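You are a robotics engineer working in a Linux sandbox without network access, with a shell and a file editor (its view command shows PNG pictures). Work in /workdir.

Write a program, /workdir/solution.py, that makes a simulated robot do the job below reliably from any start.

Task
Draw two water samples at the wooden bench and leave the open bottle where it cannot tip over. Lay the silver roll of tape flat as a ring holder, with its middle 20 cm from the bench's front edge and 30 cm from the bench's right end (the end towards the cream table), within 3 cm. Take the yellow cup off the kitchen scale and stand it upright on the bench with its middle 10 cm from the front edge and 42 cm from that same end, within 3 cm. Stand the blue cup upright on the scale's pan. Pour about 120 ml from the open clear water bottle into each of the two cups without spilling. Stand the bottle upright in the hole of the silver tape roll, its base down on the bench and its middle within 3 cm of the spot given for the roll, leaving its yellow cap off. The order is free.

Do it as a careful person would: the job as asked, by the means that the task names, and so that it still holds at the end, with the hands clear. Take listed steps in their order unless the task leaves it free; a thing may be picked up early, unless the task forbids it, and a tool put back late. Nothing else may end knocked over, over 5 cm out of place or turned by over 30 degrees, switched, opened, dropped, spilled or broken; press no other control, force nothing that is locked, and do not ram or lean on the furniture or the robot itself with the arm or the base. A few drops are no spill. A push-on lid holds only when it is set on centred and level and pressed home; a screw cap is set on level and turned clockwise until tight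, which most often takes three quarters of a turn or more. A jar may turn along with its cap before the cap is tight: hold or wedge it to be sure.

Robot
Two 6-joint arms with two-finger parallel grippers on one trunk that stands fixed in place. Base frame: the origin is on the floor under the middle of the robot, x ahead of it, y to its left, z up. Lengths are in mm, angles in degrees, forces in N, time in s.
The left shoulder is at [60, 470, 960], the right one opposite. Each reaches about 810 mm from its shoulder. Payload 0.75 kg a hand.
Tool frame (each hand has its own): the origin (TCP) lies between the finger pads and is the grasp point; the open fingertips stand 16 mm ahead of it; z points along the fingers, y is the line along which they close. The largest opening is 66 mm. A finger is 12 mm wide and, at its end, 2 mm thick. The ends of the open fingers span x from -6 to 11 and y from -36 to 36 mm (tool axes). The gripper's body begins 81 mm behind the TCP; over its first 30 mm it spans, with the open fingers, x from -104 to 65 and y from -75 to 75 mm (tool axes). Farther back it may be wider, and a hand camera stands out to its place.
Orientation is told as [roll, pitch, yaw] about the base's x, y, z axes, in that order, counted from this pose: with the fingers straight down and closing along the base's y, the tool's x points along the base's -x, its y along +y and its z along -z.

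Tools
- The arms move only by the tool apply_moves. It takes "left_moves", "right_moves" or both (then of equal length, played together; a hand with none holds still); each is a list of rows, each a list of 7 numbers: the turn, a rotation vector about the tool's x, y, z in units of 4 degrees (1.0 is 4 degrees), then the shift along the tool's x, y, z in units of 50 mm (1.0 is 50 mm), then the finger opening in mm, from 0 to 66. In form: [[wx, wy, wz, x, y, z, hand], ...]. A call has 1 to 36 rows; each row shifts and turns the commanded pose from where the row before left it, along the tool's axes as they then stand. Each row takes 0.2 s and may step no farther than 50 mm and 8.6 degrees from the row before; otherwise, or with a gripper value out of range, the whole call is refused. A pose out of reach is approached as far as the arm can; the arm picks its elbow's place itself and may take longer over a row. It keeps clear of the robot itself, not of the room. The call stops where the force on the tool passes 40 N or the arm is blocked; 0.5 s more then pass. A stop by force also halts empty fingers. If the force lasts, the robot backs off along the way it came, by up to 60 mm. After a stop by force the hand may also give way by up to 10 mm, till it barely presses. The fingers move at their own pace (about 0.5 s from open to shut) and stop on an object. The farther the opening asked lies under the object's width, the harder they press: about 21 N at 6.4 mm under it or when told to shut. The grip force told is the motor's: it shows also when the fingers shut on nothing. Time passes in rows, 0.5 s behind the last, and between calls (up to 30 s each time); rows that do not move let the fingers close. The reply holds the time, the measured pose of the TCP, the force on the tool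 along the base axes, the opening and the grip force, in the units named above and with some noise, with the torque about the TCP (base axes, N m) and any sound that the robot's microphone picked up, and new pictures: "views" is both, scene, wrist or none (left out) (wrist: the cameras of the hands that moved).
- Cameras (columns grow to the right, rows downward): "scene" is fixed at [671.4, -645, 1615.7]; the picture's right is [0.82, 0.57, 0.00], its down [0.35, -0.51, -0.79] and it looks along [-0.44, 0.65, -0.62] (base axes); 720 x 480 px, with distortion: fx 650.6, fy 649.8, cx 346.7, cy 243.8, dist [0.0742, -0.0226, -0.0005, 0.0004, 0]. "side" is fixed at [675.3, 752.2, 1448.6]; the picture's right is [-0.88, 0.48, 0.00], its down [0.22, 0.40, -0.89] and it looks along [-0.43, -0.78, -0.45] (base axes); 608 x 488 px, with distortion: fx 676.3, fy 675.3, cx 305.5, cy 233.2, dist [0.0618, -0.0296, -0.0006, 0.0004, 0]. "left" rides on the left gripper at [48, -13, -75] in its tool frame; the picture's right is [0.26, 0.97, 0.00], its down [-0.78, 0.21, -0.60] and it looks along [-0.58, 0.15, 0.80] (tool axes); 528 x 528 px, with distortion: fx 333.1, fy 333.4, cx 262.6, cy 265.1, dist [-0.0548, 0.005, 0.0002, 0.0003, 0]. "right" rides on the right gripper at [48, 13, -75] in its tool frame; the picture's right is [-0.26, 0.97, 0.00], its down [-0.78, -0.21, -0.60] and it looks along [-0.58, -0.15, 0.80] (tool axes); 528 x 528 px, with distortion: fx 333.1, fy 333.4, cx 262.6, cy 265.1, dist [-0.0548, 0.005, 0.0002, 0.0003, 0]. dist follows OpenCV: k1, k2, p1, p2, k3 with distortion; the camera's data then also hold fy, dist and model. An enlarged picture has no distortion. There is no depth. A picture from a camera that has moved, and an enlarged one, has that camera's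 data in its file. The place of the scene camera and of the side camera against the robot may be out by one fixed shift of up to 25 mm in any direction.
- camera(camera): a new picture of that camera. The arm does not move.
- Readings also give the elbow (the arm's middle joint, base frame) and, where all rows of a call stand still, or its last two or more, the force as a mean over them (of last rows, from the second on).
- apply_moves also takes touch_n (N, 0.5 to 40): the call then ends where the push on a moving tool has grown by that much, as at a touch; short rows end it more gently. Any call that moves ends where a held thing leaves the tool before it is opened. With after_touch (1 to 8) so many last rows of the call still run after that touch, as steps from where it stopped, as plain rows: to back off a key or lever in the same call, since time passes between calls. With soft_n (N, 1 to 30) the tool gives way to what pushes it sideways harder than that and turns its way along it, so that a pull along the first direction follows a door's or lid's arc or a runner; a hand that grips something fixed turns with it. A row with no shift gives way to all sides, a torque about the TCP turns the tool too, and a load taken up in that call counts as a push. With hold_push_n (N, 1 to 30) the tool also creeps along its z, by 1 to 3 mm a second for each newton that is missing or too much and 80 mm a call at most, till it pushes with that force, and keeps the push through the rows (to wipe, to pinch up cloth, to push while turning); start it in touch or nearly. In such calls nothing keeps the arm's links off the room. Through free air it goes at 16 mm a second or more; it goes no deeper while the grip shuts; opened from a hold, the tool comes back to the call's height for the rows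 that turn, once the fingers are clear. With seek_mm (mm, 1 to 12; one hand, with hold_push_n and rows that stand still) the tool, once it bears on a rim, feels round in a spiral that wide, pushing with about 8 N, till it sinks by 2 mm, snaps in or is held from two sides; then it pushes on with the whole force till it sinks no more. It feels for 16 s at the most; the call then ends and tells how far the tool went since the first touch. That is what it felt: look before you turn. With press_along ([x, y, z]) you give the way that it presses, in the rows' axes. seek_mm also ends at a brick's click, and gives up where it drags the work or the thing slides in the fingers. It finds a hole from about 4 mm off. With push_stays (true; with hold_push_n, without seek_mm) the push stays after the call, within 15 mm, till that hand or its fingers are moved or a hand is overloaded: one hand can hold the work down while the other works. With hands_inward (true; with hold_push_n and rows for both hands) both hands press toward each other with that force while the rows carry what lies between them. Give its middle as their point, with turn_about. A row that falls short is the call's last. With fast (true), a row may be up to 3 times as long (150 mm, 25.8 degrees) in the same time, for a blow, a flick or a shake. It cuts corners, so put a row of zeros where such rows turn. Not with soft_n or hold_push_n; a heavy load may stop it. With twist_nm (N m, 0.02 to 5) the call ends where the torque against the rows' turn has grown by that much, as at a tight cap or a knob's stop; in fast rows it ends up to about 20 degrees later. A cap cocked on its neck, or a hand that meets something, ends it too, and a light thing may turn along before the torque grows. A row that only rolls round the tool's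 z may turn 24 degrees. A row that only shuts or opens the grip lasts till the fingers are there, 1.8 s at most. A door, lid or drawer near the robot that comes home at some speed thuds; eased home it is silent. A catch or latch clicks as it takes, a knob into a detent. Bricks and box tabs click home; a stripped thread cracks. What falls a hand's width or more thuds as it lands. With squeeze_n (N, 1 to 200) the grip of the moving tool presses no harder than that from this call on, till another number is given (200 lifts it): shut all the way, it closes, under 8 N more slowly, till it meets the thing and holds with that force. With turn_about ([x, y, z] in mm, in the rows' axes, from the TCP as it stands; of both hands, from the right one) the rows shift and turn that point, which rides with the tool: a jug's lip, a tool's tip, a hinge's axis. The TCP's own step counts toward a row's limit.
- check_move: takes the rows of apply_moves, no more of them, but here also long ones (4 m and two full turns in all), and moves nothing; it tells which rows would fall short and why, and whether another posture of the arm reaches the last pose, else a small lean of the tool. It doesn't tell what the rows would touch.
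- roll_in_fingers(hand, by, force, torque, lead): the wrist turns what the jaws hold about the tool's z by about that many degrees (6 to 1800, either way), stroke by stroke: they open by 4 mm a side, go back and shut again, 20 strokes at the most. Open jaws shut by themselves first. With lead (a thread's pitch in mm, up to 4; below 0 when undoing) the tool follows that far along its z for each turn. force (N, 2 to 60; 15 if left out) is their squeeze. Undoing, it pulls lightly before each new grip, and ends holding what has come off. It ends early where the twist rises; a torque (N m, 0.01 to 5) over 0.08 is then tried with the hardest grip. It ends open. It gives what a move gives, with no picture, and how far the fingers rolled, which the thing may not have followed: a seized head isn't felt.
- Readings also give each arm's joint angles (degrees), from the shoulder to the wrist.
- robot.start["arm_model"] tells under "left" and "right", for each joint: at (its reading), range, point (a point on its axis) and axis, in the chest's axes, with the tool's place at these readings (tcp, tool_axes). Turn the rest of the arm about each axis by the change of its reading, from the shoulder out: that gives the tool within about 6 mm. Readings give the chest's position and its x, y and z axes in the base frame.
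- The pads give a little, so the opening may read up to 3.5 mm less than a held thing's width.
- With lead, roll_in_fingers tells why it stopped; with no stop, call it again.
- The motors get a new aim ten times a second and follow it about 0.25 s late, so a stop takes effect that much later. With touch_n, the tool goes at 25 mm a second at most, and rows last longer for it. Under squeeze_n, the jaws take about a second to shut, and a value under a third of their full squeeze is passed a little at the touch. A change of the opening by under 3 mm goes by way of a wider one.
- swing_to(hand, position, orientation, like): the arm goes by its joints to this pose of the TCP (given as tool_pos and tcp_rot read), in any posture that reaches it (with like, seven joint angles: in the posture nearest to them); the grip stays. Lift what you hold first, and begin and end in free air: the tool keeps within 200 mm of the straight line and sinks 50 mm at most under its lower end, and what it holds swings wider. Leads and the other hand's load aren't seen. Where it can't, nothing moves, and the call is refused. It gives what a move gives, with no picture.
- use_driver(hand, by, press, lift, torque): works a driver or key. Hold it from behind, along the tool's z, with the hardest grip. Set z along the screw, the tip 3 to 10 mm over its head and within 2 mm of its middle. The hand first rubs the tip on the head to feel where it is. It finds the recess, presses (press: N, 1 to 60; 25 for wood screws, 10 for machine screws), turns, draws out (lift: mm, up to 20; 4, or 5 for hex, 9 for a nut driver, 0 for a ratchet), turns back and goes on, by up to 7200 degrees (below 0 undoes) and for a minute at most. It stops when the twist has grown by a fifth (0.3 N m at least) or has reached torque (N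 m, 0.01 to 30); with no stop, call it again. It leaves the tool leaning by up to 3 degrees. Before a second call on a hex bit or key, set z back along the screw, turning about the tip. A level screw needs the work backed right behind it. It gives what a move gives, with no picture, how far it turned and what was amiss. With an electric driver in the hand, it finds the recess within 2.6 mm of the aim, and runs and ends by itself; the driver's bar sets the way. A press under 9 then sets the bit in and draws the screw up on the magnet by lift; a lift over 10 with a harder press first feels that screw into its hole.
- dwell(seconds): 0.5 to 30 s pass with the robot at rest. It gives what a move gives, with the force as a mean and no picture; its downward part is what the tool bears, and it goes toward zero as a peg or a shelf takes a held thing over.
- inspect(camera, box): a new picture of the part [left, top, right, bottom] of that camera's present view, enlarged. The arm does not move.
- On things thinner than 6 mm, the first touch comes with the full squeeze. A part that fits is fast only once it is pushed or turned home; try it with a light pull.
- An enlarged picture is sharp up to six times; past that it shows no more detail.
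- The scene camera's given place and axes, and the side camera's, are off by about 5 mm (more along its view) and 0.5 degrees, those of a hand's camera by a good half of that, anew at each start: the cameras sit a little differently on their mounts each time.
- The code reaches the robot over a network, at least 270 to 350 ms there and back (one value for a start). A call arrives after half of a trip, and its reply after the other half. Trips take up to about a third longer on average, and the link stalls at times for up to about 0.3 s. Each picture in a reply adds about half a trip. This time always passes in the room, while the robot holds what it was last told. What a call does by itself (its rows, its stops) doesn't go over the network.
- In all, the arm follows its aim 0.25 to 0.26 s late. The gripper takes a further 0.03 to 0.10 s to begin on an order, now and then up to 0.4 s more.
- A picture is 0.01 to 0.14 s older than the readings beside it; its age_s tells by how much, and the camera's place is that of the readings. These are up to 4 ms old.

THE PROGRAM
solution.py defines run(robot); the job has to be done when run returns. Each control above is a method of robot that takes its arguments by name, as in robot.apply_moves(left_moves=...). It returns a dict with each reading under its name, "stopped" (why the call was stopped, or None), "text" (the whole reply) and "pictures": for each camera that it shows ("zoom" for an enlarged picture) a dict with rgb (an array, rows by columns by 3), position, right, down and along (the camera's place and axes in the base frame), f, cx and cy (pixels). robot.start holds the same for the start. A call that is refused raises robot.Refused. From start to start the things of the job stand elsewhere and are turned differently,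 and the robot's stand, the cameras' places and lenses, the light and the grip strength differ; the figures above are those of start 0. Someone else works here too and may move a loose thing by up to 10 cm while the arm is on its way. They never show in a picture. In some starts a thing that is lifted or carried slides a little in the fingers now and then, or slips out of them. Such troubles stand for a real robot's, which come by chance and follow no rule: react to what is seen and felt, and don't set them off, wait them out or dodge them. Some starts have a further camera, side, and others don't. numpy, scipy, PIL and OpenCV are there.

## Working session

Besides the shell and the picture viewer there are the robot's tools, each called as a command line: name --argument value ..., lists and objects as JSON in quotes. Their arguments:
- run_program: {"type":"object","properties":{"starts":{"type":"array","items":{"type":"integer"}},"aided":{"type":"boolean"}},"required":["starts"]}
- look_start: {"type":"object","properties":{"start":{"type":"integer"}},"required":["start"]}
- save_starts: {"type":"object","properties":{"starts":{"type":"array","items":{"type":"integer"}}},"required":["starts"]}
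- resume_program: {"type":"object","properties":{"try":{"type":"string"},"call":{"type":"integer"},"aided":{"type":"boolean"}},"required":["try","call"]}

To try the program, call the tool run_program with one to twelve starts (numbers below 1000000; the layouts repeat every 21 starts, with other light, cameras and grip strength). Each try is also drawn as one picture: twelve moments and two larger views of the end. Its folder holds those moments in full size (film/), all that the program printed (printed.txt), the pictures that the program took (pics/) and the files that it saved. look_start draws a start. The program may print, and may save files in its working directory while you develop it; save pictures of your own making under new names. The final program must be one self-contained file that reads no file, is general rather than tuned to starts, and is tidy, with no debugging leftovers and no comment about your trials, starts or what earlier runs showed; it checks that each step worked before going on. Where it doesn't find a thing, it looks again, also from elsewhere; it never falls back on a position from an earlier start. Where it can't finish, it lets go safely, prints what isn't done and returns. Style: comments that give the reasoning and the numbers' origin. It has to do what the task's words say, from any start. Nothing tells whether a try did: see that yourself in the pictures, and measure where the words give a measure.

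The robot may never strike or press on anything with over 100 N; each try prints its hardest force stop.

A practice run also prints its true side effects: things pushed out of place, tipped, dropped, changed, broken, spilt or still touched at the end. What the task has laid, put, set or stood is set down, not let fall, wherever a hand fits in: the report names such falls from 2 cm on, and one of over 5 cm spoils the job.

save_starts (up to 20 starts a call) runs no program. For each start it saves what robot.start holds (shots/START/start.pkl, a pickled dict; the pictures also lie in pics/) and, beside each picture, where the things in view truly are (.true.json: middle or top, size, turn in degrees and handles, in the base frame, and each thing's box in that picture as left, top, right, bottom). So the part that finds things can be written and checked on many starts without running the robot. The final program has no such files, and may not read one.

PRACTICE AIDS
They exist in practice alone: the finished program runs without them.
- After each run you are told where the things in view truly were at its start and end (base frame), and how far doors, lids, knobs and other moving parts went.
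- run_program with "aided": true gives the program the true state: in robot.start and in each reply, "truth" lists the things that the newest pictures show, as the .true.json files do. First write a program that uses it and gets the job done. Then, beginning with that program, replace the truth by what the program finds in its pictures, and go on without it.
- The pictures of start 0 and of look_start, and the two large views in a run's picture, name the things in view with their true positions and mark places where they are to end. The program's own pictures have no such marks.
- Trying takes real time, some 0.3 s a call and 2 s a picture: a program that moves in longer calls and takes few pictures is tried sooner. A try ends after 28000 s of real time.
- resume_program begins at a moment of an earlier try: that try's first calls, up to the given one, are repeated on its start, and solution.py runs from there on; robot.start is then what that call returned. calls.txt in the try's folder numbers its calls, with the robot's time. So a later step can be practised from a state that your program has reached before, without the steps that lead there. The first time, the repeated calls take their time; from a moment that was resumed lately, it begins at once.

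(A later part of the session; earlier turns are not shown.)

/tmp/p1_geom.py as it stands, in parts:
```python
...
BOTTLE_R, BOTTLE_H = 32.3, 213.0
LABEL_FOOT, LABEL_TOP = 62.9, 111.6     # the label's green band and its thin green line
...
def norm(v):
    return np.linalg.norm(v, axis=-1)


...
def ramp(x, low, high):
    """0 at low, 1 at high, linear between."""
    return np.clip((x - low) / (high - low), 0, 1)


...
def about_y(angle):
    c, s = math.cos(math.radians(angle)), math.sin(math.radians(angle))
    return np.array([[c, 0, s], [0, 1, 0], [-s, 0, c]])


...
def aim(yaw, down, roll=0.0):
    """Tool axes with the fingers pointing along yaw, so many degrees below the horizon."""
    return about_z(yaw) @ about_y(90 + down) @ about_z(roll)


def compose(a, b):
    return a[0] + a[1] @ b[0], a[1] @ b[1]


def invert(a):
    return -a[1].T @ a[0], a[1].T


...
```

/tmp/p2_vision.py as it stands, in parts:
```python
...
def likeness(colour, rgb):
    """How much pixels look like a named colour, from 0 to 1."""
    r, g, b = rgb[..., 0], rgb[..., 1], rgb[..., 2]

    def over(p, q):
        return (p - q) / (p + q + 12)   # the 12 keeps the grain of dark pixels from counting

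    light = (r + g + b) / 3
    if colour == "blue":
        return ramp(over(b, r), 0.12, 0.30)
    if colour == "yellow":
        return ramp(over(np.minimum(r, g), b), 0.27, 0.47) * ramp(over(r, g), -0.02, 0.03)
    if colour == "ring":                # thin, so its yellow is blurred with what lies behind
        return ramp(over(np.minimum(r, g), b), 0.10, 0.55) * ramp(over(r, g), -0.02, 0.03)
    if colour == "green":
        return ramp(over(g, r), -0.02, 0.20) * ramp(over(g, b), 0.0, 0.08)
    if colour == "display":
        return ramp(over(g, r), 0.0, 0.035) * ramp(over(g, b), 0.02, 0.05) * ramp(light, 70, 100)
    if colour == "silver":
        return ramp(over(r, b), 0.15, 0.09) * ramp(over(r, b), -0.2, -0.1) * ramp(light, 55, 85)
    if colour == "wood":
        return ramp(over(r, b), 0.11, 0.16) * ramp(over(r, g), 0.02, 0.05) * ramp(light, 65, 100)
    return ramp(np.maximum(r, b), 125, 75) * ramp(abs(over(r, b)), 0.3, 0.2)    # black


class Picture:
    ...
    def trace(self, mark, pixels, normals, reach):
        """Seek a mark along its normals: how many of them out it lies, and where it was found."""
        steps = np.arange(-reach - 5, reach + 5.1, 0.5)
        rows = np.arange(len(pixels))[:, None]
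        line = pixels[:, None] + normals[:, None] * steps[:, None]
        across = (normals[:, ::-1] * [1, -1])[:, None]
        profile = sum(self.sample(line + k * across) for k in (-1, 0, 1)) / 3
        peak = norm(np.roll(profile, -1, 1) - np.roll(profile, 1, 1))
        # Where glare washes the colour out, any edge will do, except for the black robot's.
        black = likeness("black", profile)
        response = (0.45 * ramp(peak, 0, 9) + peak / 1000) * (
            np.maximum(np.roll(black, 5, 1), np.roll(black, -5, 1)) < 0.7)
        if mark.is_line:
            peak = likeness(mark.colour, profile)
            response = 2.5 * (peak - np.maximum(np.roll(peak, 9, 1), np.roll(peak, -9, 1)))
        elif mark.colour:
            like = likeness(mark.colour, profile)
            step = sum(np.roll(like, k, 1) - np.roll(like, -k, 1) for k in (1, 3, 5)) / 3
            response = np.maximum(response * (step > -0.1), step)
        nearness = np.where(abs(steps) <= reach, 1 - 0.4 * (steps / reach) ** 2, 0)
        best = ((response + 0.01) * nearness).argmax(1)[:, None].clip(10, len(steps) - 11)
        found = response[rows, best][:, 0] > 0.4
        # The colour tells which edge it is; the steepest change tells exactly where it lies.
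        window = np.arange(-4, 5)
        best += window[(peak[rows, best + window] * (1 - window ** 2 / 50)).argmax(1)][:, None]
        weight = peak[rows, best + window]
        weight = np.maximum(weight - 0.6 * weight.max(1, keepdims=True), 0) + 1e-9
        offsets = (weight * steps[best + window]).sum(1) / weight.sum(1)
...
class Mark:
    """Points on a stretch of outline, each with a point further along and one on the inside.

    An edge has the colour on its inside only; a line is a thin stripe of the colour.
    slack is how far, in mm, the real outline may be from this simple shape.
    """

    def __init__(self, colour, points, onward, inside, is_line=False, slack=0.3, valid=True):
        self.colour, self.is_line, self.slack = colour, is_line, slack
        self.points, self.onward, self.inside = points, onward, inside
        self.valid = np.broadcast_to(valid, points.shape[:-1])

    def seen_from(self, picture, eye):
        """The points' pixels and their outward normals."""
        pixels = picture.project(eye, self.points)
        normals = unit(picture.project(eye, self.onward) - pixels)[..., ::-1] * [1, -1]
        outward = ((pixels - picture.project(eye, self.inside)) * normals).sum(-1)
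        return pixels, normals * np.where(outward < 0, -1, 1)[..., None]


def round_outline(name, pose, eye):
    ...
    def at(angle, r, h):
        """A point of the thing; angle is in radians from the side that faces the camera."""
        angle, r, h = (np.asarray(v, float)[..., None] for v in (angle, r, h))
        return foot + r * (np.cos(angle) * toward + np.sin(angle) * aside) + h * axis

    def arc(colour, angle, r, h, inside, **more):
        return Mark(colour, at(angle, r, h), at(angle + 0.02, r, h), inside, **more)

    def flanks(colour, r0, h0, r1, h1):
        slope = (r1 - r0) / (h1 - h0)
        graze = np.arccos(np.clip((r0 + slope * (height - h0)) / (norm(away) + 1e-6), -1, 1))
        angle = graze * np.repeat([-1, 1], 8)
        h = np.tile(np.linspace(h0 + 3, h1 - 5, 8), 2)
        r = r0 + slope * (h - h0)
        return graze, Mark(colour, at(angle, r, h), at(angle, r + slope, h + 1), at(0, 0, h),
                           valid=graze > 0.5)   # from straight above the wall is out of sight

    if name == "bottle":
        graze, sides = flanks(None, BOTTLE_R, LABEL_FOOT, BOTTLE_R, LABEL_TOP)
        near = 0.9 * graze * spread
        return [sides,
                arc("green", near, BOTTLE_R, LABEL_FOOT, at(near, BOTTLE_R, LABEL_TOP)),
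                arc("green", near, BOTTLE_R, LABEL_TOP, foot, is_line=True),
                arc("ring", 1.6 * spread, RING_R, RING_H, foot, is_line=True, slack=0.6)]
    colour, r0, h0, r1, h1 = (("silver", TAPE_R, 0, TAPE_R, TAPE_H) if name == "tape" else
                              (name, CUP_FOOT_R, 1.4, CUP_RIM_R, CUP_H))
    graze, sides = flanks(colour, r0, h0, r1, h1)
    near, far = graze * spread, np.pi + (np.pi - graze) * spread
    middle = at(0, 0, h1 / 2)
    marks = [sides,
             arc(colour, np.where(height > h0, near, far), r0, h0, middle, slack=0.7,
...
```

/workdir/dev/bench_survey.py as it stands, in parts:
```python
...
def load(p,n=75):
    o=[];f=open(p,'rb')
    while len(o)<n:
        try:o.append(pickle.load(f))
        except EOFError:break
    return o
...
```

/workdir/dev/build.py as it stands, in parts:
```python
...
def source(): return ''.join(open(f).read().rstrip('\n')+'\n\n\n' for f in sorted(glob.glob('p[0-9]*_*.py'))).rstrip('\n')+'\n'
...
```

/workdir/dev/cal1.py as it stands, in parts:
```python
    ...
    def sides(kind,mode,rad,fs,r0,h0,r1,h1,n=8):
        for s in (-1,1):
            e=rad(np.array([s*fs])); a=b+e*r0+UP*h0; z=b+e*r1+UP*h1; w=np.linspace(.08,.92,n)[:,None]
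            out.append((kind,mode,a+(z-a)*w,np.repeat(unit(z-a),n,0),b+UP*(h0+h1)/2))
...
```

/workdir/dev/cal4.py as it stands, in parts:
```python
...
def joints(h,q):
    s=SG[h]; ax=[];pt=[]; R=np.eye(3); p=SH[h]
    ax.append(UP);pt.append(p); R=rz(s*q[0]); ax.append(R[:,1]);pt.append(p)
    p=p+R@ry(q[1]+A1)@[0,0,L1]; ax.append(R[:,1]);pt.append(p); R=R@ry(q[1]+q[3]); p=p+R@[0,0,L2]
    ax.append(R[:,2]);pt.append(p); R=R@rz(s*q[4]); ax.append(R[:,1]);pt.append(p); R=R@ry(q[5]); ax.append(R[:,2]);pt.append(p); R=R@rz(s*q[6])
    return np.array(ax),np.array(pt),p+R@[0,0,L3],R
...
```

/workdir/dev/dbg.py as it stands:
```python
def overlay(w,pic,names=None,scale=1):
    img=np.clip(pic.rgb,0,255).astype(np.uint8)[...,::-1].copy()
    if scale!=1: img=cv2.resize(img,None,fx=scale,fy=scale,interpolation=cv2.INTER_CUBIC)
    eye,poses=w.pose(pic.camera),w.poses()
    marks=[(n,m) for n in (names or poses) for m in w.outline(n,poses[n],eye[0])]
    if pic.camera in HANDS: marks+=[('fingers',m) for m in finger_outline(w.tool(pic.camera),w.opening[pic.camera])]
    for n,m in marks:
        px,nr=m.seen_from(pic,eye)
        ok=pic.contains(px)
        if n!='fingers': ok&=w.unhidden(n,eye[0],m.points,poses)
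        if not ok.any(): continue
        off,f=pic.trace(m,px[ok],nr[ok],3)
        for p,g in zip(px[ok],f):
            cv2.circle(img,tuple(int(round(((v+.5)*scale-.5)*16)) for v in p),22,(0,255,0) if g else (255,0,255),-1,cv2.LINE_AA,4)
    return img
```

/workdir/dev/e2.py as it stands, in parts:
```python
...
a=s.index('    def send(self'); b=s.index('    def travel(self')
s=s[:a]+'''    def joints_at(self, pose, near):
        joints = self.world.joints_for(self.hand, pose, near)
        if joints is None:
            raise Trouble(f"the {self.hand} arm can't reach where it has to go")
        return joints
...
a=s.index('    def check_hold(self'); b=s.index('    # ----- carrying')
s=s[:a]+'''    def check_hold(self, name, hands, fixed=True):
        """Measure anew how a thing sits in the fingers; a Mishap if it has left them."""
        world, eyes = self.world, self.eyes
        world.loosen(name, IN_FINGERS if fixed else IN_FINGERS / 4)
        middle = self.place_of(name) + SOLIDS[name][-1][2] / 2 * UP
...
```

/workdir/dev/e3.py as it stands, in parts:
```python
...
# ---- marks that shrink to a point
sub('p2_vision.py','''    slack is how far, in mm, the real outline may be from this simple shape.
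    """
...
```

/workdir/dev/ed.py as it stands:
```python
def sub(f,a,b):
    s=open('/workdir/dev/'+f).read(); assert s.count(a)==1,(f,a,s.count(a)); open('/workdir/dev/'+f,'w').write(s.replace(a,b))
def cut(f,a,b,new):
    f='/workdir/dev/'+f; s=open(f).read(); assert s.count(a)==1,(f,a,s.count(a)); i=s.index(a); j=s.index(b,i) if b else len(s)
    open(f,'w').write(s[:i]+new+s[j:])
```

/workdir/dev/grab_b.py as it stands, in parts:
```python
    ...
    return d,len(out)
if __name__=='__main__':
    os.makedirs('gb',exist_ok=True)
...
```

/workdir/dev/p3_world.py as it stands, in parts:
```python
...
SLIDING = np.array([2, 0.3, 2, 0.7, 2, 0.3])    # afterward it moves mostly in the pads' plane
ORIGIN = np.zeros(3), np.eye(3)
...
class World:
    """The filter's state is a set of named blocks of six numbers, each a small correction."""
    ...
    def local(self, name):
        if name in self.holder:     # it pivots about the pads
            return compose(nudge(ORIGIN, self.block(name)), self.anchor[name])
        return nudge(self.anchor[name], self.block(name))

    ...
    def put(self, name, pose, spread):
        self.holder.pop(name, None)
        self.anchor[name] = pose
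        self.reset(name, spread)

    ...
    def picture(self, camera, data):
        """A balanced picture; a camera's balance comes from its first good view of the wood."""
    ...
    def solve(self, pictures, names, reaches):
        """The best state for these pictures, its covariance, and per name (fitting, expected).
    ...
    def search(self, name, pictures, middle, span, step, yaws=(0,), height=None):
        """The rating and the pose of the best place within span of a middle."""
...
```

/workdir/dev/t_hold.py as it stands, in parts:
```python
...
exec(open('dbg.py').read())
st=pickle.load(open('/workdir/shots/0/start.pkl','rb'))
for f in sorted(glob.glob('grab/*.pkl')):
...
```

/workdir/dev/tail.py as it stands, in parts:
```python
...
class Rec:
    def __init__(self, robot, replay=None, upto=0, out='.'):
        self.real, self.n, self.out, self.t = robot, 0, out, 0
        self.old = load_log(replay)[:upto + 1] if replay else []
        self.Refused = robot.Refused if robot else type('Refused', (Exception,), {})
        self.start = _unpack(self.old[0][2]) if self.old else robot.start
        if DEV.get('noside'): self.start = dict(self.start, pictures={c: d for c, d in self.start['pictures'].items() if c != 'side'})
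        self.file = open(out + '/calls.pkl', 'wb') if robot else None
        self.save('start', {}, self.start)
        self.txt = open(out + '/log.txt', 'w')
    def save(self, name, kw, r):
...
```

View /workdir/dev/m.png

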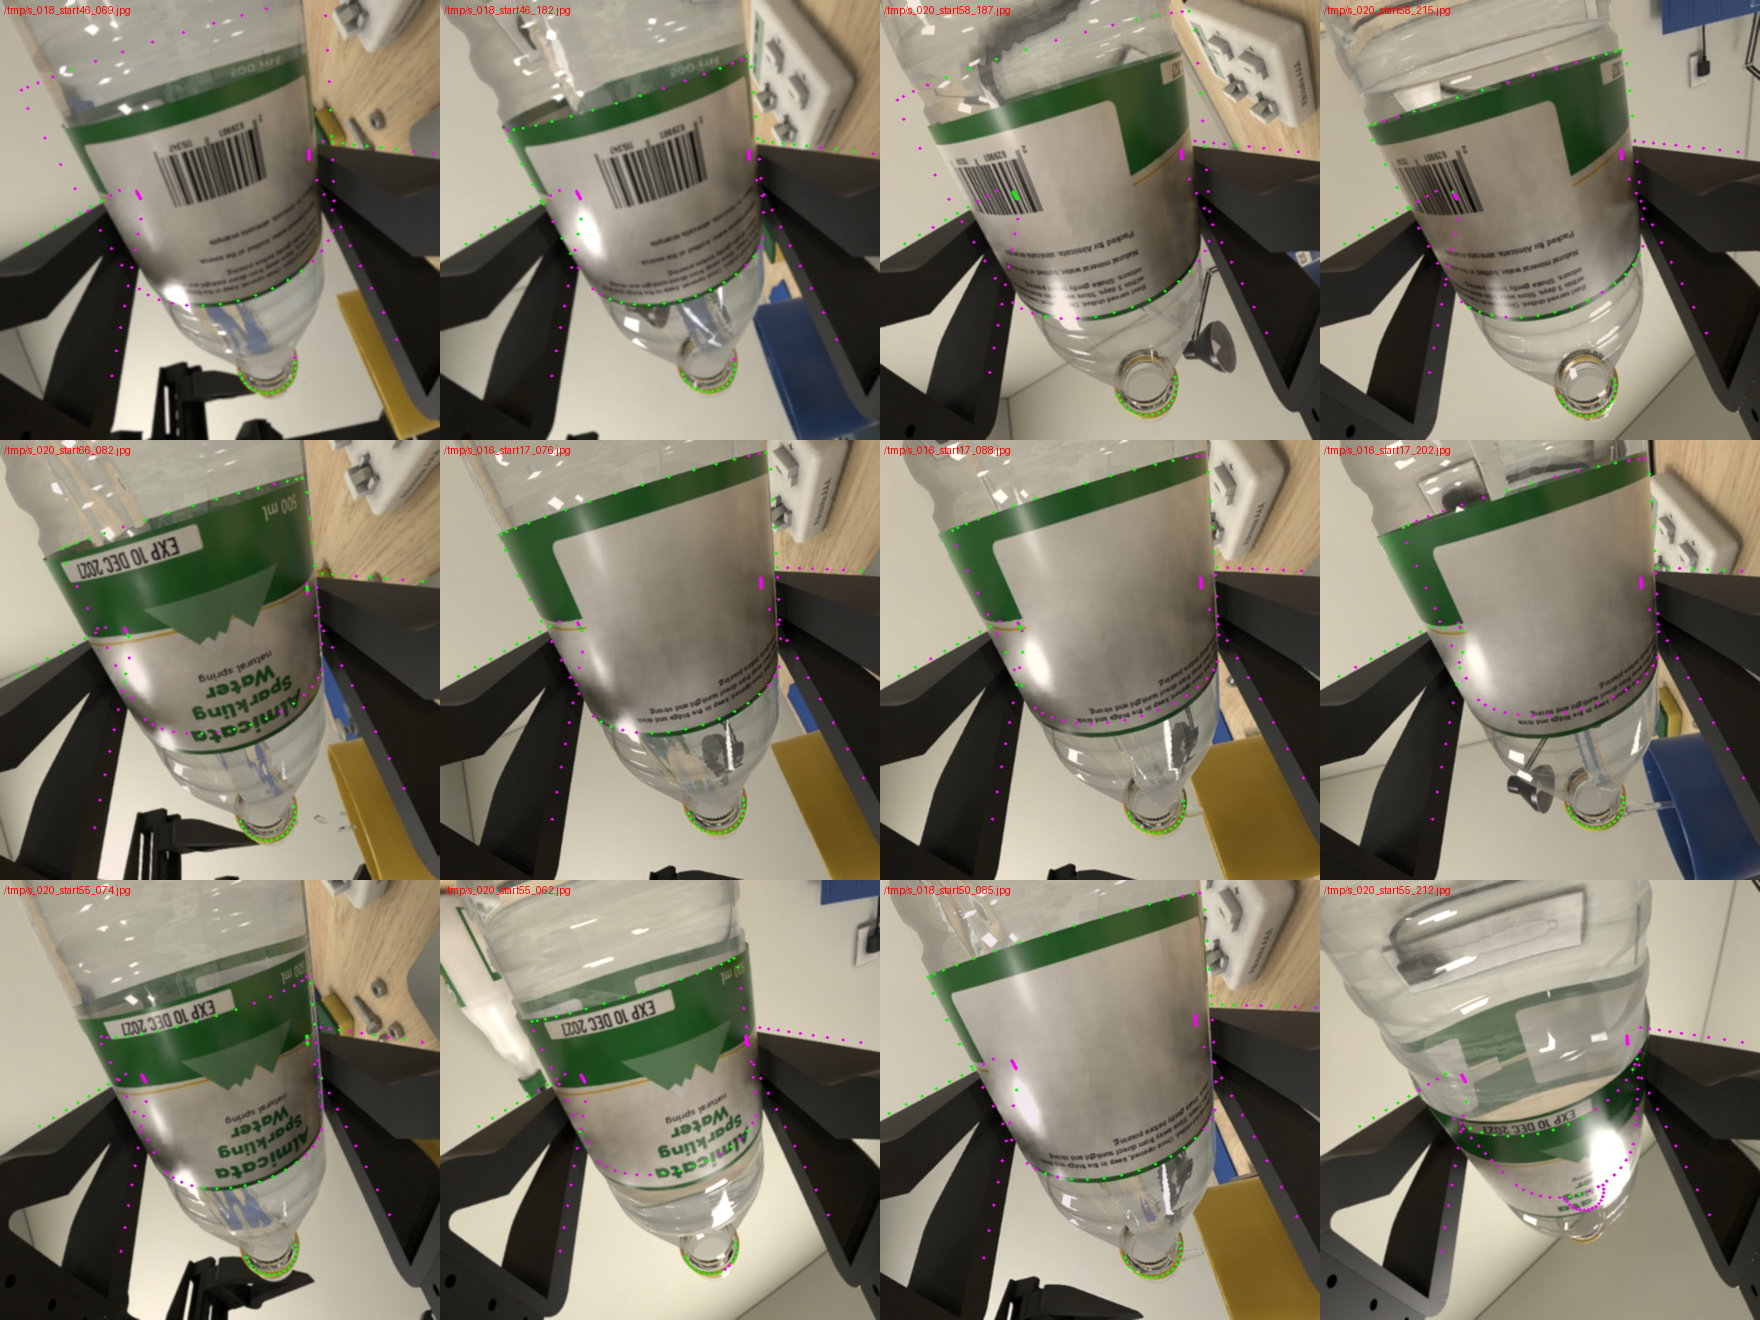

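```bash
cd /workdir/dev; python3 - <<'E'
from ed import sub,cut
f='p2_vision.py'
sub(f,'''        black = likeness("black", profile)
''','''        black = likeness("black", profile) * (not mark.in_front)
''')
sub(f,'''    slack is how far, in mm, the real outline may be from this simple shape.
    """

    def __init__(self, colour, points, onward, inside, is_line=False, slack=0.3, valid=True):
        self.colour, self.is_line, self.slack = colour, is_line, slack
''','''    slack is how far, in mm, the real outline may be from this simple shape; in_front tells that
    no part of the robot can be hiding it.
    """

    def __init__(self, colour, points, onward, inside, is_line=False, slack=0.3, valid=True):
        self.colour, self.is_line, self.slack, self.in_front = colour, is_line, slack, False
''')
sub(f,'''        near = 0.9 * graze * spread
''','''        sides.in_front = norm(away).max() < 100     # as the hand that holds it sees it
        near = 0.9 * graze * spread
''')
E
cat > t_seat.py <<'E'
import sys,glob,pickle,build,os,time
from multiprocessing import Pool
exec(build.source()); np.set_printoptions(precision=1,suppress=True,linewidth=200)
if os.environ.get('PATCH'): exec(open(os.environ['PATCH']).read())
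exec(open('dbg.py').read())
st=pickle.load(open('/workdir/shots/0/start.pkl','rb'))
def desc(w):
    f,A=w.local('bottle'); a=A[:,2]; h=-f@a; p=f+a*h
    return np.array([h,p[1],p[2],np.degrees(np.arctan2(-a[2],-a[0])),np.degrees(np.arcsin(a[1]))])
def one(f):
    w=World(st); w.state,w.cov,w.anchor,w.balance,o=pickle.load(open(f,'rb')); rows=[]; t0=time.process_time()
    keep=copy.deepcopy((w.state,w.cov,w.slot,w.anchor))
    for i,d,j,op in o[::int(os.environ.get('EVERY',3))]:
        w.state,w.cov,w.slot,w.anchor=copy.deepcopy(keep); w.joints['right']=j
        pic=w.picture('right',dict(d,rgb=cv2.imdecode(np.frombuffer(d['rgb'],np.uint8),1)))
        seat=compose(invert((np.array([0,0,102.]),aim(0,4))),ORIGIN)
        w.put('bottle',seat,SLIDING*[1.5,3,1.5,1,1.5,2]); w.holder['bottle']='right'
        res=[]; s0=w.state
        for dx,dz,pv in ((0,0,0),(7,0,0),(-7,0,0),(0,6,0),(0,-6,0),(0,0,6),(0,0,-6),(14,0,0)):
            w.anchor['bottle']=compose((np.array([dx,0,dz]),about_y(pv)),seat)
            s,c,t=w.solve([pic],['bottle'],(12,8,5,3,3)); w.state=s; res.append((t['bottle'],desc(w),s,w.anchor['bottle'])); w.state=s0
        b=max(res,key=lambda r:r[0][0]); w.state=b[2]; w.anchor['bottle']=b[3]
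        rows.append(f'   {i:3d} q6 {j[5]:4.0f} {b[1]} {b[0]} '+' '.join(('=' if abs(r[1]-b[1]).max()<1.5 else f'{r[0][0]:.0f}') for r in res))
        cv2.imwrite(f'/tmp/s_{f[3:-4]}_{i:03d}.jpg',overlay(w,pic,['bottle']))
    return f+f' {(time.process_time()-t0)/len(rows):.1f}s\n'+'\n'.join(rows)
if __name__=='__main__':
    with Pool(2) as p:
        for l in p.imap(one,[f for a in sys.argv[1:] for f in sorted(glob.glob('gb/'+a+'.pkl'))]): print(l,flush=True)
E
OMP_NUM_THREADS=1 python3 t_seat.py 020_start66 020_start55 016_start17 018_start50 018_start46 020_start58
```

```text
gb/020_start66.pkl 1.0s
    56 q6  -12 [99.6 -0.5  3.   4.9  0.3] [51. 64.] = 42 51 = = = = 38
    70 q6  -52 [101.1  -0.4   3.3   5.6   0.3] [46. 62.] = 43 42 = = 46 = 38
    82 q6  -59 [99.2 -0.3  3.   4.9  0.1] [49. 60.] 43 40 42 43 42 = 43 37
    94 q6  -60 [99.3 -0.3  3.   4.9  0.1] [48. 61.] 43 39 42 44 43 = 45 39
   117 q6    3 [106.8  -0.4   0.2  -7.3  -0.3] [24. 64.] = 15 23 18 = = 15 11
   134 q6   -2 [114.3  -0.5   7.8  -6.4   0.3] [23. 54.] 16 = 12 14 17 17 18 14
   149 q6    2 [105.5  -0.2  -1.3  -5.4  -0.3] [20. 63.] 17 16 16 13 = = 17 16
gb/020_start55.pkl 1.0s
    62 q6  -33 [100.6  -0.4   0.6   5.2   0.4] [52. 64.] = 50 39 = = 34 50 39
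    74 q6  -80 [100.7  -0.2   0.3   5.3   0.2] [52. 60.] = 51 = = = = 51 38
    86 q6  -89 [100.6  -0.2   0.3   5.2   0.3] [54. 59.] = 50 = = = 42 = 38
    98 q6  -92 [100.7  -0.2   0.2   5.2   0.2] [56. 59.] = 49 = = = = = 36
   116 q6   -1 [94.  -0.3 -0.5  1.4  0.2] [48. 63.] 40 37 = 40 37 = 39 33
   136 q6    3 [106.7   0.1  -1.7  -5.4  -0.7] [33. 64.] 21 25 26 29 17 = 22 17
   212 q6   -2 [107.2   0.1  -2.7  -5.7  -0.5] [27. 64.] 16 16 20 13 17 = 21 25
   226 q6 -111 [108.6  -0.1  -2.5  -5.4  -1. ] [30. 61.] 21 24 26 28 18 = 21 27
   236 q6 -114 [104.    1.4   3.5  -2.4  -1.3] [28. 57.] 19 25 27 = 16 27 22 27
   247 q6 -117 [106.1  -0.1  -2.5  -6.2  -0.6] [31. 60.] 19 25 23 23 14 = 20 27
   265 q6   -2 [108.4  -0.   -2.6  -5.2  -0.4] [34. 64.] = 22 24 26 29 33 16 29
gb/016_start17.pkl 1.0s
    62 q6   -2 [103.2  -0.3   2.6   5.    0.1] [59. 62.] = = = = = = = =
    76 q6  -87 [103.3  -0.    2.    4.8   0. ] [58. 62.] = = = = = = = =
    88 q6  -94 [103.3  -0.1   2.3   4.9   0.1] [58. 60.] = = = = = = = =
   109 q6   -2 [103.2  -0.3   2.5   4.9   0.1] [59. 62.] = = = = = = = =
   191 q6 -112 [103.2  -0.3   2.6   3.8   0.2] [58. 61.] = = = = = = = =
   202 q6 -138 [103.5   0.    2.    3.5  -0. ] [59. 62.] = = = = = = = =
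   219 q6   -4 [103.4  -0.3   2.3   3.8   0.2] [59. 63.] = = = = = = = =
gb/018_start50.pkl 1.0s
    62 q6  -31 [101.9  -0.4   1.4   5.1   0.1] [60. 64.] = 38 = = = = = =
    73 q6  -95 [101.9  -0.2   1.2   5.1  -0.1] [56. 61.] = = = = = = = =
    85 q6 -101 [101.9  -0.3   1.1   5.1   0. ] [58. 61.] = = = = = = = =
   104 q6    3 [101.9  -0.4   1.5   5.2   0. ] [57. 62.] = 35 = = = = = =
   178 q6 -114 [101.7  -0.4   1.6   4.4   0.2] [56. 60.] = = = = = = = =
   191 q6 -140 [101.8  -0.1   1.    4.2   0. ] [60. 63.] = = = = = = = =
   207 q6    3 [101.7  -0.4   1.4   4.4   0.2] [59. 63.] = = = = = = = =
gb/018_start46.pkl 1.0s
    56 q6  -14 [101.4  -0.9   1.9   4.5   0.2] [54. 64.] = = = = = = = 26
    69 q6  -42 [101.4  -0.8   1.7   4.6   0. ] [50. 62.] = = = = = = = 33
    81 q6  -47 [101.4  -0.9   1.8   4.6   0. ] [51. 60.] = 40 = = = = = 32
    97 q6    1 [101.2  -0.9   2.    4.7   0.2] [50. 64.] = 38 22 = = = = 29
   170 q6  -26 [101.2  -1.    1.9   4.2   0.2] [48. 64.] = 39 = = = = = 28
   182 q6 -110 [101.2  -0.9   1.8   4.1   0. ] [52. 60.] = 50 = = = = = 34
   195 q6 -117 [101.3  -0.8   1.8   4.2   0.1] [51. 59.] = 43 = = = = = 32
   212 q6    3 [101.3  -0.9   1.9   4.2   0.2] [47. 62.] = 39 = = = = = 30
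gb/020_start58.pkl 1.0s
    64 q6   -1 [99.6 -0.6  2.   5.1  0.5] [57. 62.] = 38 = = = = = 38
    76 q6 -132 [99.7 -0.4  1.4  5.   0.4] [52. 61.] = 36 = = = = = 34
    88 q6 -140 [99.6 -0.5  1.5  5.   0.4] [55. 60.] = 36 = = = = = 35
   100 q6 -141 [99.6 -0.5  1.3  5.   0.3] [55. 58.] = 37 = = = = = 35
   118 q6   -1 [101.4  -0.7  -4.7   8.7  -0.2] [57. 61.] = = 30 = = = = 19
   187 q6 -128 [101.4  -0.7  -4.5   7.9  -0.1] [55. 62.] = = = = = = = 19
   199 q6 -155 [101.5  -0.6  -4.8   7.9  -0.2] [59. 62.] = = 30 = = = = 29
   215 q6   -1 [101.6  -0.7  -4.3   8.1  -0.2] [52. 61.] = = 29 = = = = 19
```

```bash
cd /workdir/dev; cat > t2.py <<'E'
import glob,pickle,build
exec(build.source()); st=pickle.load(open('/workdir/shots/0/start.pkl','rb'))
ims=[]
for f,k in (('020_start66',6),('020_start55',0),('018_start46',3),('016_start12',6),('016_start14',6),('018_start40',6),('018_start45',0),('016_start18',6)):
    w=World(st); w.state,w.cov,w.anchor,w.balance,o=pickle.load(open(f'gb/{f}.pkl','rb')); d=o[k][1]
    pic=w.picture('right',dict(d,rgb=cv2.imdecode(np.frombuffer(d['rgb'],np.uint8),1)))
    r,g,b=pic.rgb[20:250,60:420].transpose(2,0,1); ov=(g-r)/(g+r+12)
    a=np.clip(pic.rgb[20:250,60:420,::-1],0,255).astype('uint8'); c=cv2.applyColorMap((np.clip(ov/0.5,0,1)*255).astype('uint8'),cv2.COLORMAP_JET)
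    ims.append(np.hstack([a,c]))
cv2.imwrite('m.png',np.vstack([np.hstack(ims[i:i+2]) for i in range(0,8,2)]))
E
python3 t2.py
```

```text
(no output)
```

View /workdir/dev/m.png

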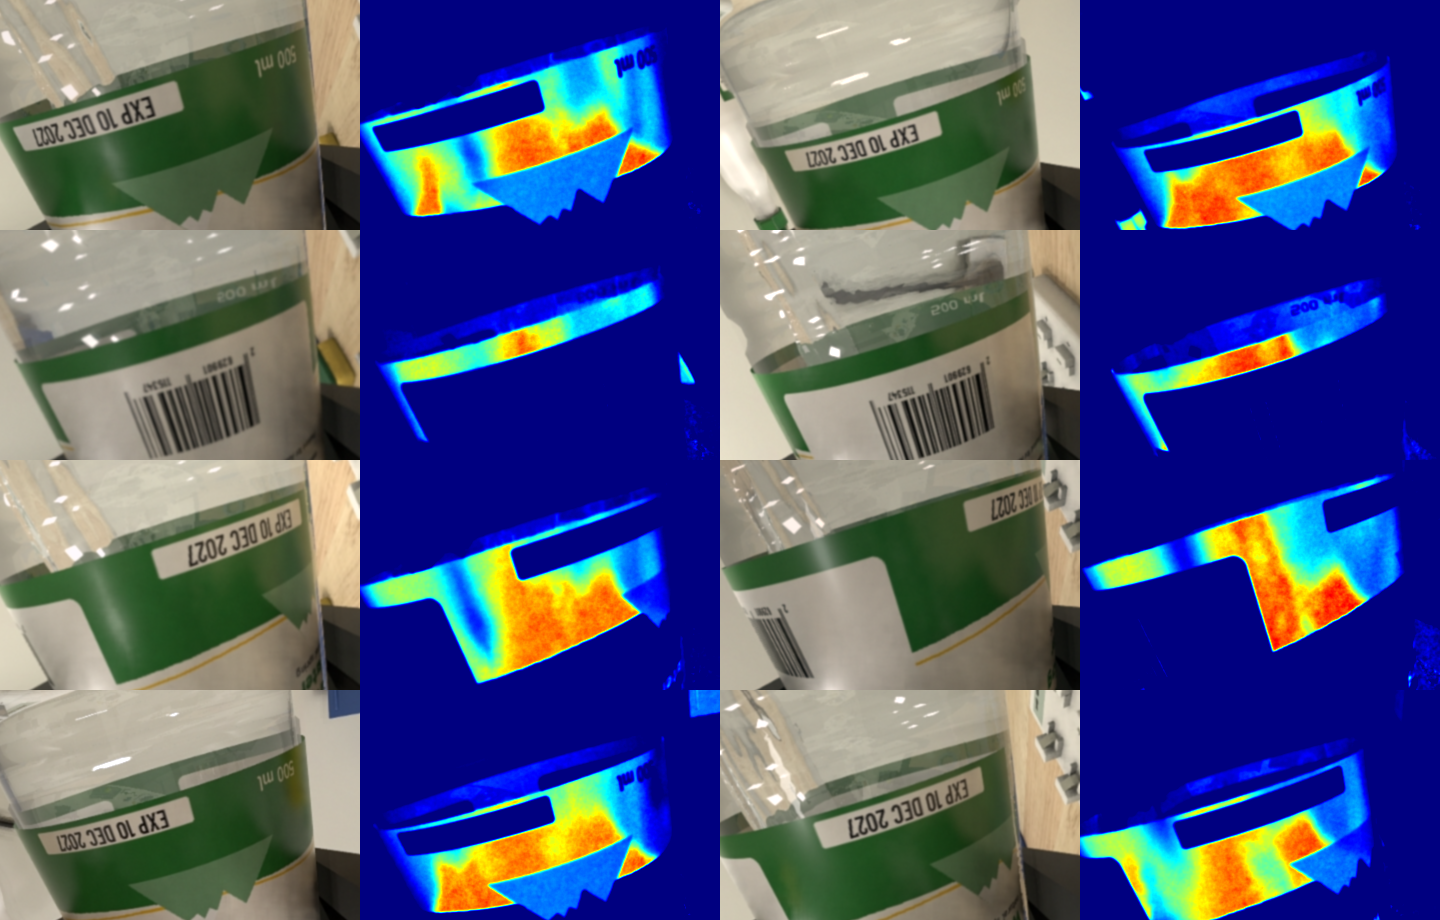

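```bash
cd /workdir/dev; EVERY=2 OMP_NUM_THREADS=1 python3 t_seat.py '*' > a.txt; python3 - <<'E'
import re,numpy as np
np.set_printoptions(precision=1,suppress=True,linewidth=200)
runs={};cur=None
for l in open('/workdir/dev/a.txt'):
    if l.startswith('gb'): cur=runs.setdefault(l.split()[0][3:-4],[]); continue
    a=re.findall(r'\[([^\]]*)\]',l); v=np.array(a[0].split(),float); t=np.array(a[1].split(),float); rest=l.split(']')[-1].split()
    cur.append((int(l.split()[0]),v,t,rest))
for r,o in runs.items():
    V=np.array([x[1] for x in o]); m=np.median(V,0); print(r.ljust(12),m,'sd',V.std(0),'share min %.2f'%min(x[2][0]/x[2][1] for x in o),'first-start differs',sum(x[3][0]!='=' for x in o), [(x[0],x[1]) for x in o if abs(x[1]-m).max()>2.5][:2])
E
```

```text
012_start23  [104.   -0.5   7.4   4.7   0.3] sd [1.2 0.1 0.7 0.5 0.1] share min 0.80 first-start differs 0 [(225, array([108. ,  -0.2,   5.8,   6.3,   0. ]))]
012_start3   [98.8 -0.4  2.2  4.9 -0.2] sd [2.1 0.1 0.4 0.9 0.1] share min 0.75 first-start differs 2 [(82, array([102.8,  -0.6,   2.6,   6.5,  -0.1])), (112, array([102.9,  -0.5,   2.5,   6.3,  -0.2]))]
012_start7   [100.   -0.5   2.5   4.6   0.3] sd [0.5 0.2 0.3 0.7 0.1] share min 0.76 first-start differs 0 []
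012_start8   [100.8  -0.5   1.9   5.    0.2] sd [1.5 0.1 0.3 0.5 0.1] share min 0.78 first-start differs 0 [(231, array([105.7,  -0.3,   1.2,   5.7,   0.1]))]
012_start9   [102.3  -0.1   6.    4.    0.4] sd [0.2 0.1 0.2 0.4 0.1] share min 0.86 first-start differs 0 []
016_start11  [99.7 -0.7  0.4  5.1  0.1] sd [0.1 0.2 0.5 0.8 0.3] share min 0.84 first-start differs 0 []
016_start12  [99.1 -0.5  3.5  4.6  0.2] sd [0.2 0.1 0.2 0.5 0.1] share min 0.84 first-start differs 0 []
016_start13  [101.   -0.2   1.3   4.5   0. ] sd [0.5 0.1 0.9 1.1 0. ] share min 0.79 first-start differs 1 [(256, array([102.5,  -0.5,  -1.5,   7.5,  -0. ]))]
016_start14  [99.5 -0.3  0.7  5.   0. ] sd [0.2 0.1 0.2 0.4 0.1] share min 0.71 first-start differs 3 []
016_start15  [99.2 -0.6  3.1  4.7  0.3] sd [0.2 0.2 0.3 0.3 0.1] share min 0.81 first-start differs 0 []
016_start16  [100.6  -0.2   9.5   5.    0.3] sd [0.1 0.1 0.2 0.3 0.1] share min 0.86 first-start differs 0 []
016_start17  [103.3  -0.2   2.4   4.3   0.1] sd [0.1 0.1 0.3 0.7 0.1] share min 0.90 first-start differs 0 []
016_start18  [98.5 -0.3  2.6  4.8 -0.1] sd [0.2 0.1 0.1 0.7 0.1] share min 0.79 first-start differs 0 []
016_start31  [98.8 -0.9  0.5  4.9  0.4] sd [1.2 0.2 0.2 0.5 0.1] share min 0.76 first-start differs 1 [(241, array([102.7,  -0.9,   0.9,   5.2,   0.5]))]
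018_start40  [102.7  -0.2   2.6   5.    0.2] sd [0.3 0.1 0.2 0.4 0.1] share min 0.79 first-start differs 0 []
018_start41  [100.3  -0.5   1.6   3.9   0. ] sd [0.2 0.1 0.2 0.5 0.1] share min 0.82 first-start differs 0 []
018_start42  [105.4   0.   -3.2   5.9   0.4] sd [0.8 0.1 1.4 0.6 0. ] share min 0.86 first-start differs 0 [(62, array([102.8,  -0.2,   1.6,   4.9,   0.3]))]
018_start43  [99.8 -0.2 -0.2  4.5  0.4] sd [0.2 0.2 0.2 0.4 0.1] share min 0.85 first-start differs 0 []
018_start44  [103.5  -0.2  -0.2   4.9  -0.1] sd [0.6 0.2 0.5 0.4 0.2] share min 0.85 first-start differs 0 []
018_start45  [101.   -0.5   1.7   4.5  -0.3] sd [0.2 0.1 0.2 0.1 0. ] share min 0.81 first-start differs 0 []
018_start46  [101.3  -0.9   1.9   4.5   0.1] sd [0.1 0.1 0.1 0.2 0.1] share min 0.75 first-start differs 0 []
018_start47  [102.9  -0.1  -2.2   5.8  -0.2] sd [0.5 0.2 2.1 0.8 0.3] share min 0.79 first-start differs 0 [(56, array([102.2,  -0.3,   1.9,   4.8,   0.4])), (64, array([102.2,  -0.1,   1.9,   4.9,   0.2]))]
018_start48  [99.5 -1.1  2.6  4.1 -0.1] sd [0.3 0.1 0.1 0.4 0.1] share min 0.77 first-start differs 0 []
018_start49  [109.4  -0.5   1.7   7.    0.2] sd [8.3 0.2 0.6 1.5 0.1] share min 0.86 first-start differs 5 [(58, array([101.3,  -0.7,   2.7,   5. ,   0.4])), (66, array([106.4,  -0.1,   1.8,   6.5,   0.1]))]
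018_start50  [101.9  -0.4   1.4   4.7   0.1] sd [0.1 0.1 0.2 0.4 0.1] share min 0.90 first-start differs 0 []
018_start52  [98.9 -0.5  3.5  5.5  0.1] sd [0.2 0.1 0.1 0.5 0.1] share min 0.79 first-start differs 0 []
020_start53  [102.4  -0.6  -0.9   5.2   0.4] sd [0.4 0.1 0.7 0.6 0.1] share min 0.84 first-start differs 0 []
020_start55  [104.3  -0.2  -0.5  -0.8  -0.1] sd [5.  0.4 1.8 5.1 0.6] share min 0.42 first-start differs 10 [(62, array([100.6,  -0.4,   0.6,   5.2,   0.4])), (70, array([104.6,  -0.2,   0.7,   6.5,   0.4]))]
020_start56  [100.7  -0.3   7.3   4.8   0.1] sd [3.5 0.1 0.5 0.6 0.1] share min 0.75 first-start differs 1 [(174, array([105.2,  -0.4,   6.6,   5.1,   0.1])), (186, array([105.3,  -0.2,   6.4,   5.1,   0. ]))]
020_start57  [100.4  -0.3   2.2   4.7   0.3] sd [0.2 0.1 0.2 0.3 0.1] share min 0.86 first-start differs 0 []
020_start58  [100.6  -0.6  -1.5   6.4   0.1] sd [1.  0.1 3.1 1.5 0.3] share min 0.85 first-start differs 0 [(64, array([99.6, -0.6,  2. ,  5.1,  0.5])), (72, array([99.5, -0.4,  1.5,  5. ,  0.5]))]
020_start59  [99.  -0.2  1.2  4.9  0.1] sd [0.1 0.1 0.2 0.4 0.1] share min 0.79 first-start differs 0 []
020_start60  [99.6 -0.6  0.1  3.9 -0.4] sd [0.2 0.2 0.3 0.7 0.1] share min 0.80 first-start differs 0 []
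020_start61  [100.2   0.    1.9   4.4  -0.1] sd [0.2 0.1 0.2 0.7 0.1] share min 0.83 first-start differs 0 []
020_start62  [99.7 -0.3  1.9  5.   0.5] sd [1.6 0.1 0.4 0.6 0.1] share min 0.75 first-start differs 1 [(197, array([104.2,  -0.4,   2.3,   5.7,   0.8]))]
020_start66  [100.4  -0.4   3.    4.8   0.2] sd [2.9 0.1 1.7 5.  0.3] share min 0.32 first-start differs 6 [(65, array([103.8,  -0.4,   3.1,   6.2,   0.4])), (117, array([106.8,  -0.4,   0.2,  -7.3,  -0.3]))]
020_start73  [99.5 -0.8  3.5  5.  -0.2] sd [2.8 0.2 0.8 0.9 0.2] share min 0.71 first-start differs 3 [(69, array([95. , -1.4,  6.1,  5.1, -0.2])), (84, array([104. ,  -0.9,   3.8,   6.7,  -0.2]))]
```

```bash
cd /workdir; grep -h -B1 -A0 -E "fit \[left,right,scene.*" /dev/null; python3 - <<'E'
import glob,re,numpy as np
out=[]
for f in sorted(glob.glob('/workdir/runs/0[12][068]_*/log.txt')):
    L=open(f).read().splitlines()
    for i,l in enumerate(L):
        if '>> lower bottle' in l:
            j=i-1
            while 'move right' not in L[j]: j-=1
            e=lambda s:float(re.search(r'err\[\s*(\S+)',s).group(1))
            out.append((f[14:-8],e(L[j]),e(L[i+1]) if 'err' in L[i+1] else 99))
print(sorted(round(o[1]) for o in out)); print(sorted(round(o[2]) for o in out)); print([o for o in out if o[1]<-4 or o[2]<-4])
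for n in ('tape','yellow','blue'):
    o=[]
    for f in sorted(glob.glob('/workdir/runs/0[12][068]_*/log.txt')):
        L=open(f).read().splitlines()
        for i,l in enumerate(L):
            if '>> lower '+n in l and 'err' in L[i+1]: o.append(np.round(np.array(re.search(r'err\[([^\]]*)',L[i+1]).group(1).split(),float)[[0,2]]))
    print(n,np.min(o,0),np.max(o,0))
E
grep -c "MISSED" runs/0[12][068]_*/log.txt | tr '\n' ' ' | sed 's/runs\///g; s/\/log.txt//g'
```

```text
[-16, -16, -14, -14, -7, -3, -3, -3, -2, -2, -2, -2, -2, -2, -2, -2, -1, -1, -1, -1, -1, -1, -1, -1, -1, -1, -1, -1, -1, -1, -1, -1, -1, -1, -1, -1, -1, -1, -1, -1, 0, 0, 0, 0, 0, 0, 0, 0, 0, 0, 0, 0, 0, 0, 0, 0, 0, 0, 0, 0, 1, 1, 1, 1, 1, 2, 3]
[-39, -37, -37, -33, -3, -3, -2, -2, -2, -2, -1, -1, -1, -1, -1, -1, -1, -1, -1, -1, -1, -1, -1, -1, -1, -1, 0, 0, 0, 0, 0, 0, 0, 0, 0, 0, 0, 0, 0, 0, 0, 0, 0, 0, 0, 0, 0, 0, 0, 0, 0, 0, 0, 0, 0, 0, 0, 0, 0, 0, 0, 1, 1, 1, 1, 1, 1]
[('020_start55', -15.9, -39.3), ('020_start55', -7.4, -36.7), ('020_start55', -13.5, -37.2), ('020_start66', -14.2, -3.2), ('020_start66', -16.2, -33.2)]
tape [-4. -5.] [2. 2.]
yellow [-4. -4.] [2. 3.]
blue [-3. -5.] [2. 2.]
010_start1:1 016_start11:0 016_start12:0 016_start13:3 016_start14:0 016_start15:0 016_start16:0 016_start17:0 016_start18:1 016_start31:0 018_start40:16 018_start41:0 018_start42:0 018_start43:5 018_start44:4 018_start45:1 018_start46:1 018_start47:0 018_start48:2 018_start49:0 018_start50:0 018_start52:2 020_start53:3 020_start54:0 020_start55:37 020_start56:0 020_start57:1 020_start58:2 020_start59:1 020_start60:1 020_start61:0 020_start62:0 020_start66:82 020_start73:3 
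```

```bash
cd /workdir/dev; python3 - <<'E'
from ed import sub,cut
f='p2_vision.py'
sub(f,'''        black = likeness("black", profile) * (not mark.in_front)
''','''        black = likeness("black", profile) * (not mark.close)
''')
sub(f,'''            response = np.maximum(response * (step > -0.1), step)
''','''            response = step if mark.close else np.maximum(response * (step > -0.1), step)
''')
sub(f,'''    slack is how far, in mm, the real outline may be from this simple shape; in_front tells that
    no part of the robot can be hiding it.
    """

    def __init__(self, colour, points, onward, inside, is_line=False, slack=0.3, valid=True):
        self.colour, self.is_line, self.slack, self.in_front = colour, is_line, slack, False
''','''    slack is how far, in mm, the real outline may be from this simple shape. A close mark is so
    near the camera that its colour is sure and that the fingers can only be behind it.
    """

    def __init__(self, colour, points, onward, inside, is_line=False, slack=0.3, valid=True,
                 close=False):
        self.colour, self.is_line, self.slack, self.close = colour, is_line, slack, close
''')
sub(f,'''    def flanks(colour, r0, h0, r1, h1):''','''    def flanks(colour, r0, h0, r1, h1, close=False):''')
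sub(f,'''                           valid=graze > 0.5)   # from straight above the wall is out of sight
''','''                           valid=graze > 0.5, close=close)  # it is out of sight from overhead
''')
cut(f,'''        graze, sides = flanks(None, BOTTLE_R''','''                arc("green", near, BOTTLE_R, LABEL_TOP, foot''','''        # From close by, the label's far side shows through the water as a paler band along its
        # foot. From afar, a white date stamp blurs into that edge.
        close = norm(away).max() < 100
        graze, sides = flanks(None, BOTTLE_R, LABEL_FOOT, BOTTLE_R, LABEL_TOP, close)
        near = 0.9 * graze * spread
        return [sides,
                arc("deep green" if close else "green", near, BOTTLE_R, LABEL_FOOT,
                    at(near, BOTTLE_R, LABEL_TOP), slack=0.3 if close else 1.0, close=close),
''')
sub(f,'''    if colour == "display":''','''    if colour == "deep green":
        return ramp(over(g, r), 0.05, 0.13) * ramp(over(g, b), 0.0, 0.08)
    if colour == "display":''')
E
EVERY=2 OMP_NUM_THREADS=1 python3 t_seat.py 012_start3 012_start8 016_start14 016_start31 020_start66 020_start73 020_start62 016_start13 018_start46 016_start12 > a.txt; cat > t3.py <<'E'
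import re,numpy as np
np.set_printoptions(precision=1,suppress=True,linewidth=200)
runs={};cur=None
for l in open('/workdir/dev/a.txt'):
    if l.startswith('gb'): cur=runs.setdefault(l.split()[0][3:-4],[]); continue
    a=re.findall(r'\[([^\]]*)\]',l); v=np.array(a[0].split(),float); t=np.array(a[1].split(),float); rest=l.split(']')[-1].split()
    cur.append((int(l.split()[0]),v,t,rest))
for r,o in runs.items():
    V=np.array([x[1] for x in o]); m=np.median(V,0); print(r.ljust(12),m,'sd',V.std(0),'share min %.2f'%min(x[2][0]/x[2][1] for x in o),'first-start differs',sum(x[3][0]!='=' for x in o), [(x[0],x[1]) for x in o if abs(x[1]-m).max()>2.5][:2])
E
python3 t3.py
```

```text
012_start3   [98.5 -0.5  2.2  4.5 -0.2] sd [2.5 0.2 0.7 0.5 0.1] share min 0.67 first-start differs 3 [(82, array([94.6, -0.6,  3. ,  4.4, -0.3])), (112, array([94.4, -0.8,  3.4,  4.5, -0.2]))]
012_start8   [100.8  -0.5   1.8   5.    0.2] sd [1.4 0.1 0.3 0.5 0.1] share min 0.77 first-start differs 0 [(231, array([105.5,  -0.3,   1.3,   5.6,   0.1]))]
016_start14  [99.8 -0.3  0.8  5.   0.1] sd [0.2 0.1 0.3 0.4 0.1] share min 0.69 first-start differs 0 []
016_start31  [98.6 -1.   0.5  4.9  0.4] sd [0.3 0.1 0.2 0.4 0.1] share min 0.75 first-start differs 0 []
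020_start66  [99.1 -0.5  3.   4.3  0.1] sd [10.6  0.4  1.8  5.7  0.2] share min 0.27 first-start differs 8 [(65, array([96. , -0.7,  4.8,  4.6,  0.4])), (74, array([95.9, -0.4,  3.9,  4.3,  0.1]))]
020_start73  [99.4 -0.9  3.5  5.  -0.3] sd [0.2 0.1 0.2 0.6 0.1] share min 0.80 first-start differs 0 []
020_start62  [99.2 -0.3  1.9  4.7  0.6] sd [0.7 0.1 0.3 0.6 0.1] share min 0.67 first-start differs 1 []
016_start13  [101.   -0.2   1.4   4.6   0. ] sd [0.6 0.1 0.9 1.1 0. ] share min 0.74 first-start differs 0 [(256, array([102.6,  -0.5,  -1.5,   7.5,   0. ]))]
018_start46  [101.3  -0.9   1.8   4.5   0.1] sd [0.1 0.1 0.1 0.2 0.1] share min 0.77 first-start differs 0 []
016_start12  [99.1 -0.5  3.5  4.6  0.2] sd [0.2 0.1 0.2 0.5 0.1] share min 0.82 first-start differs 0 []
```

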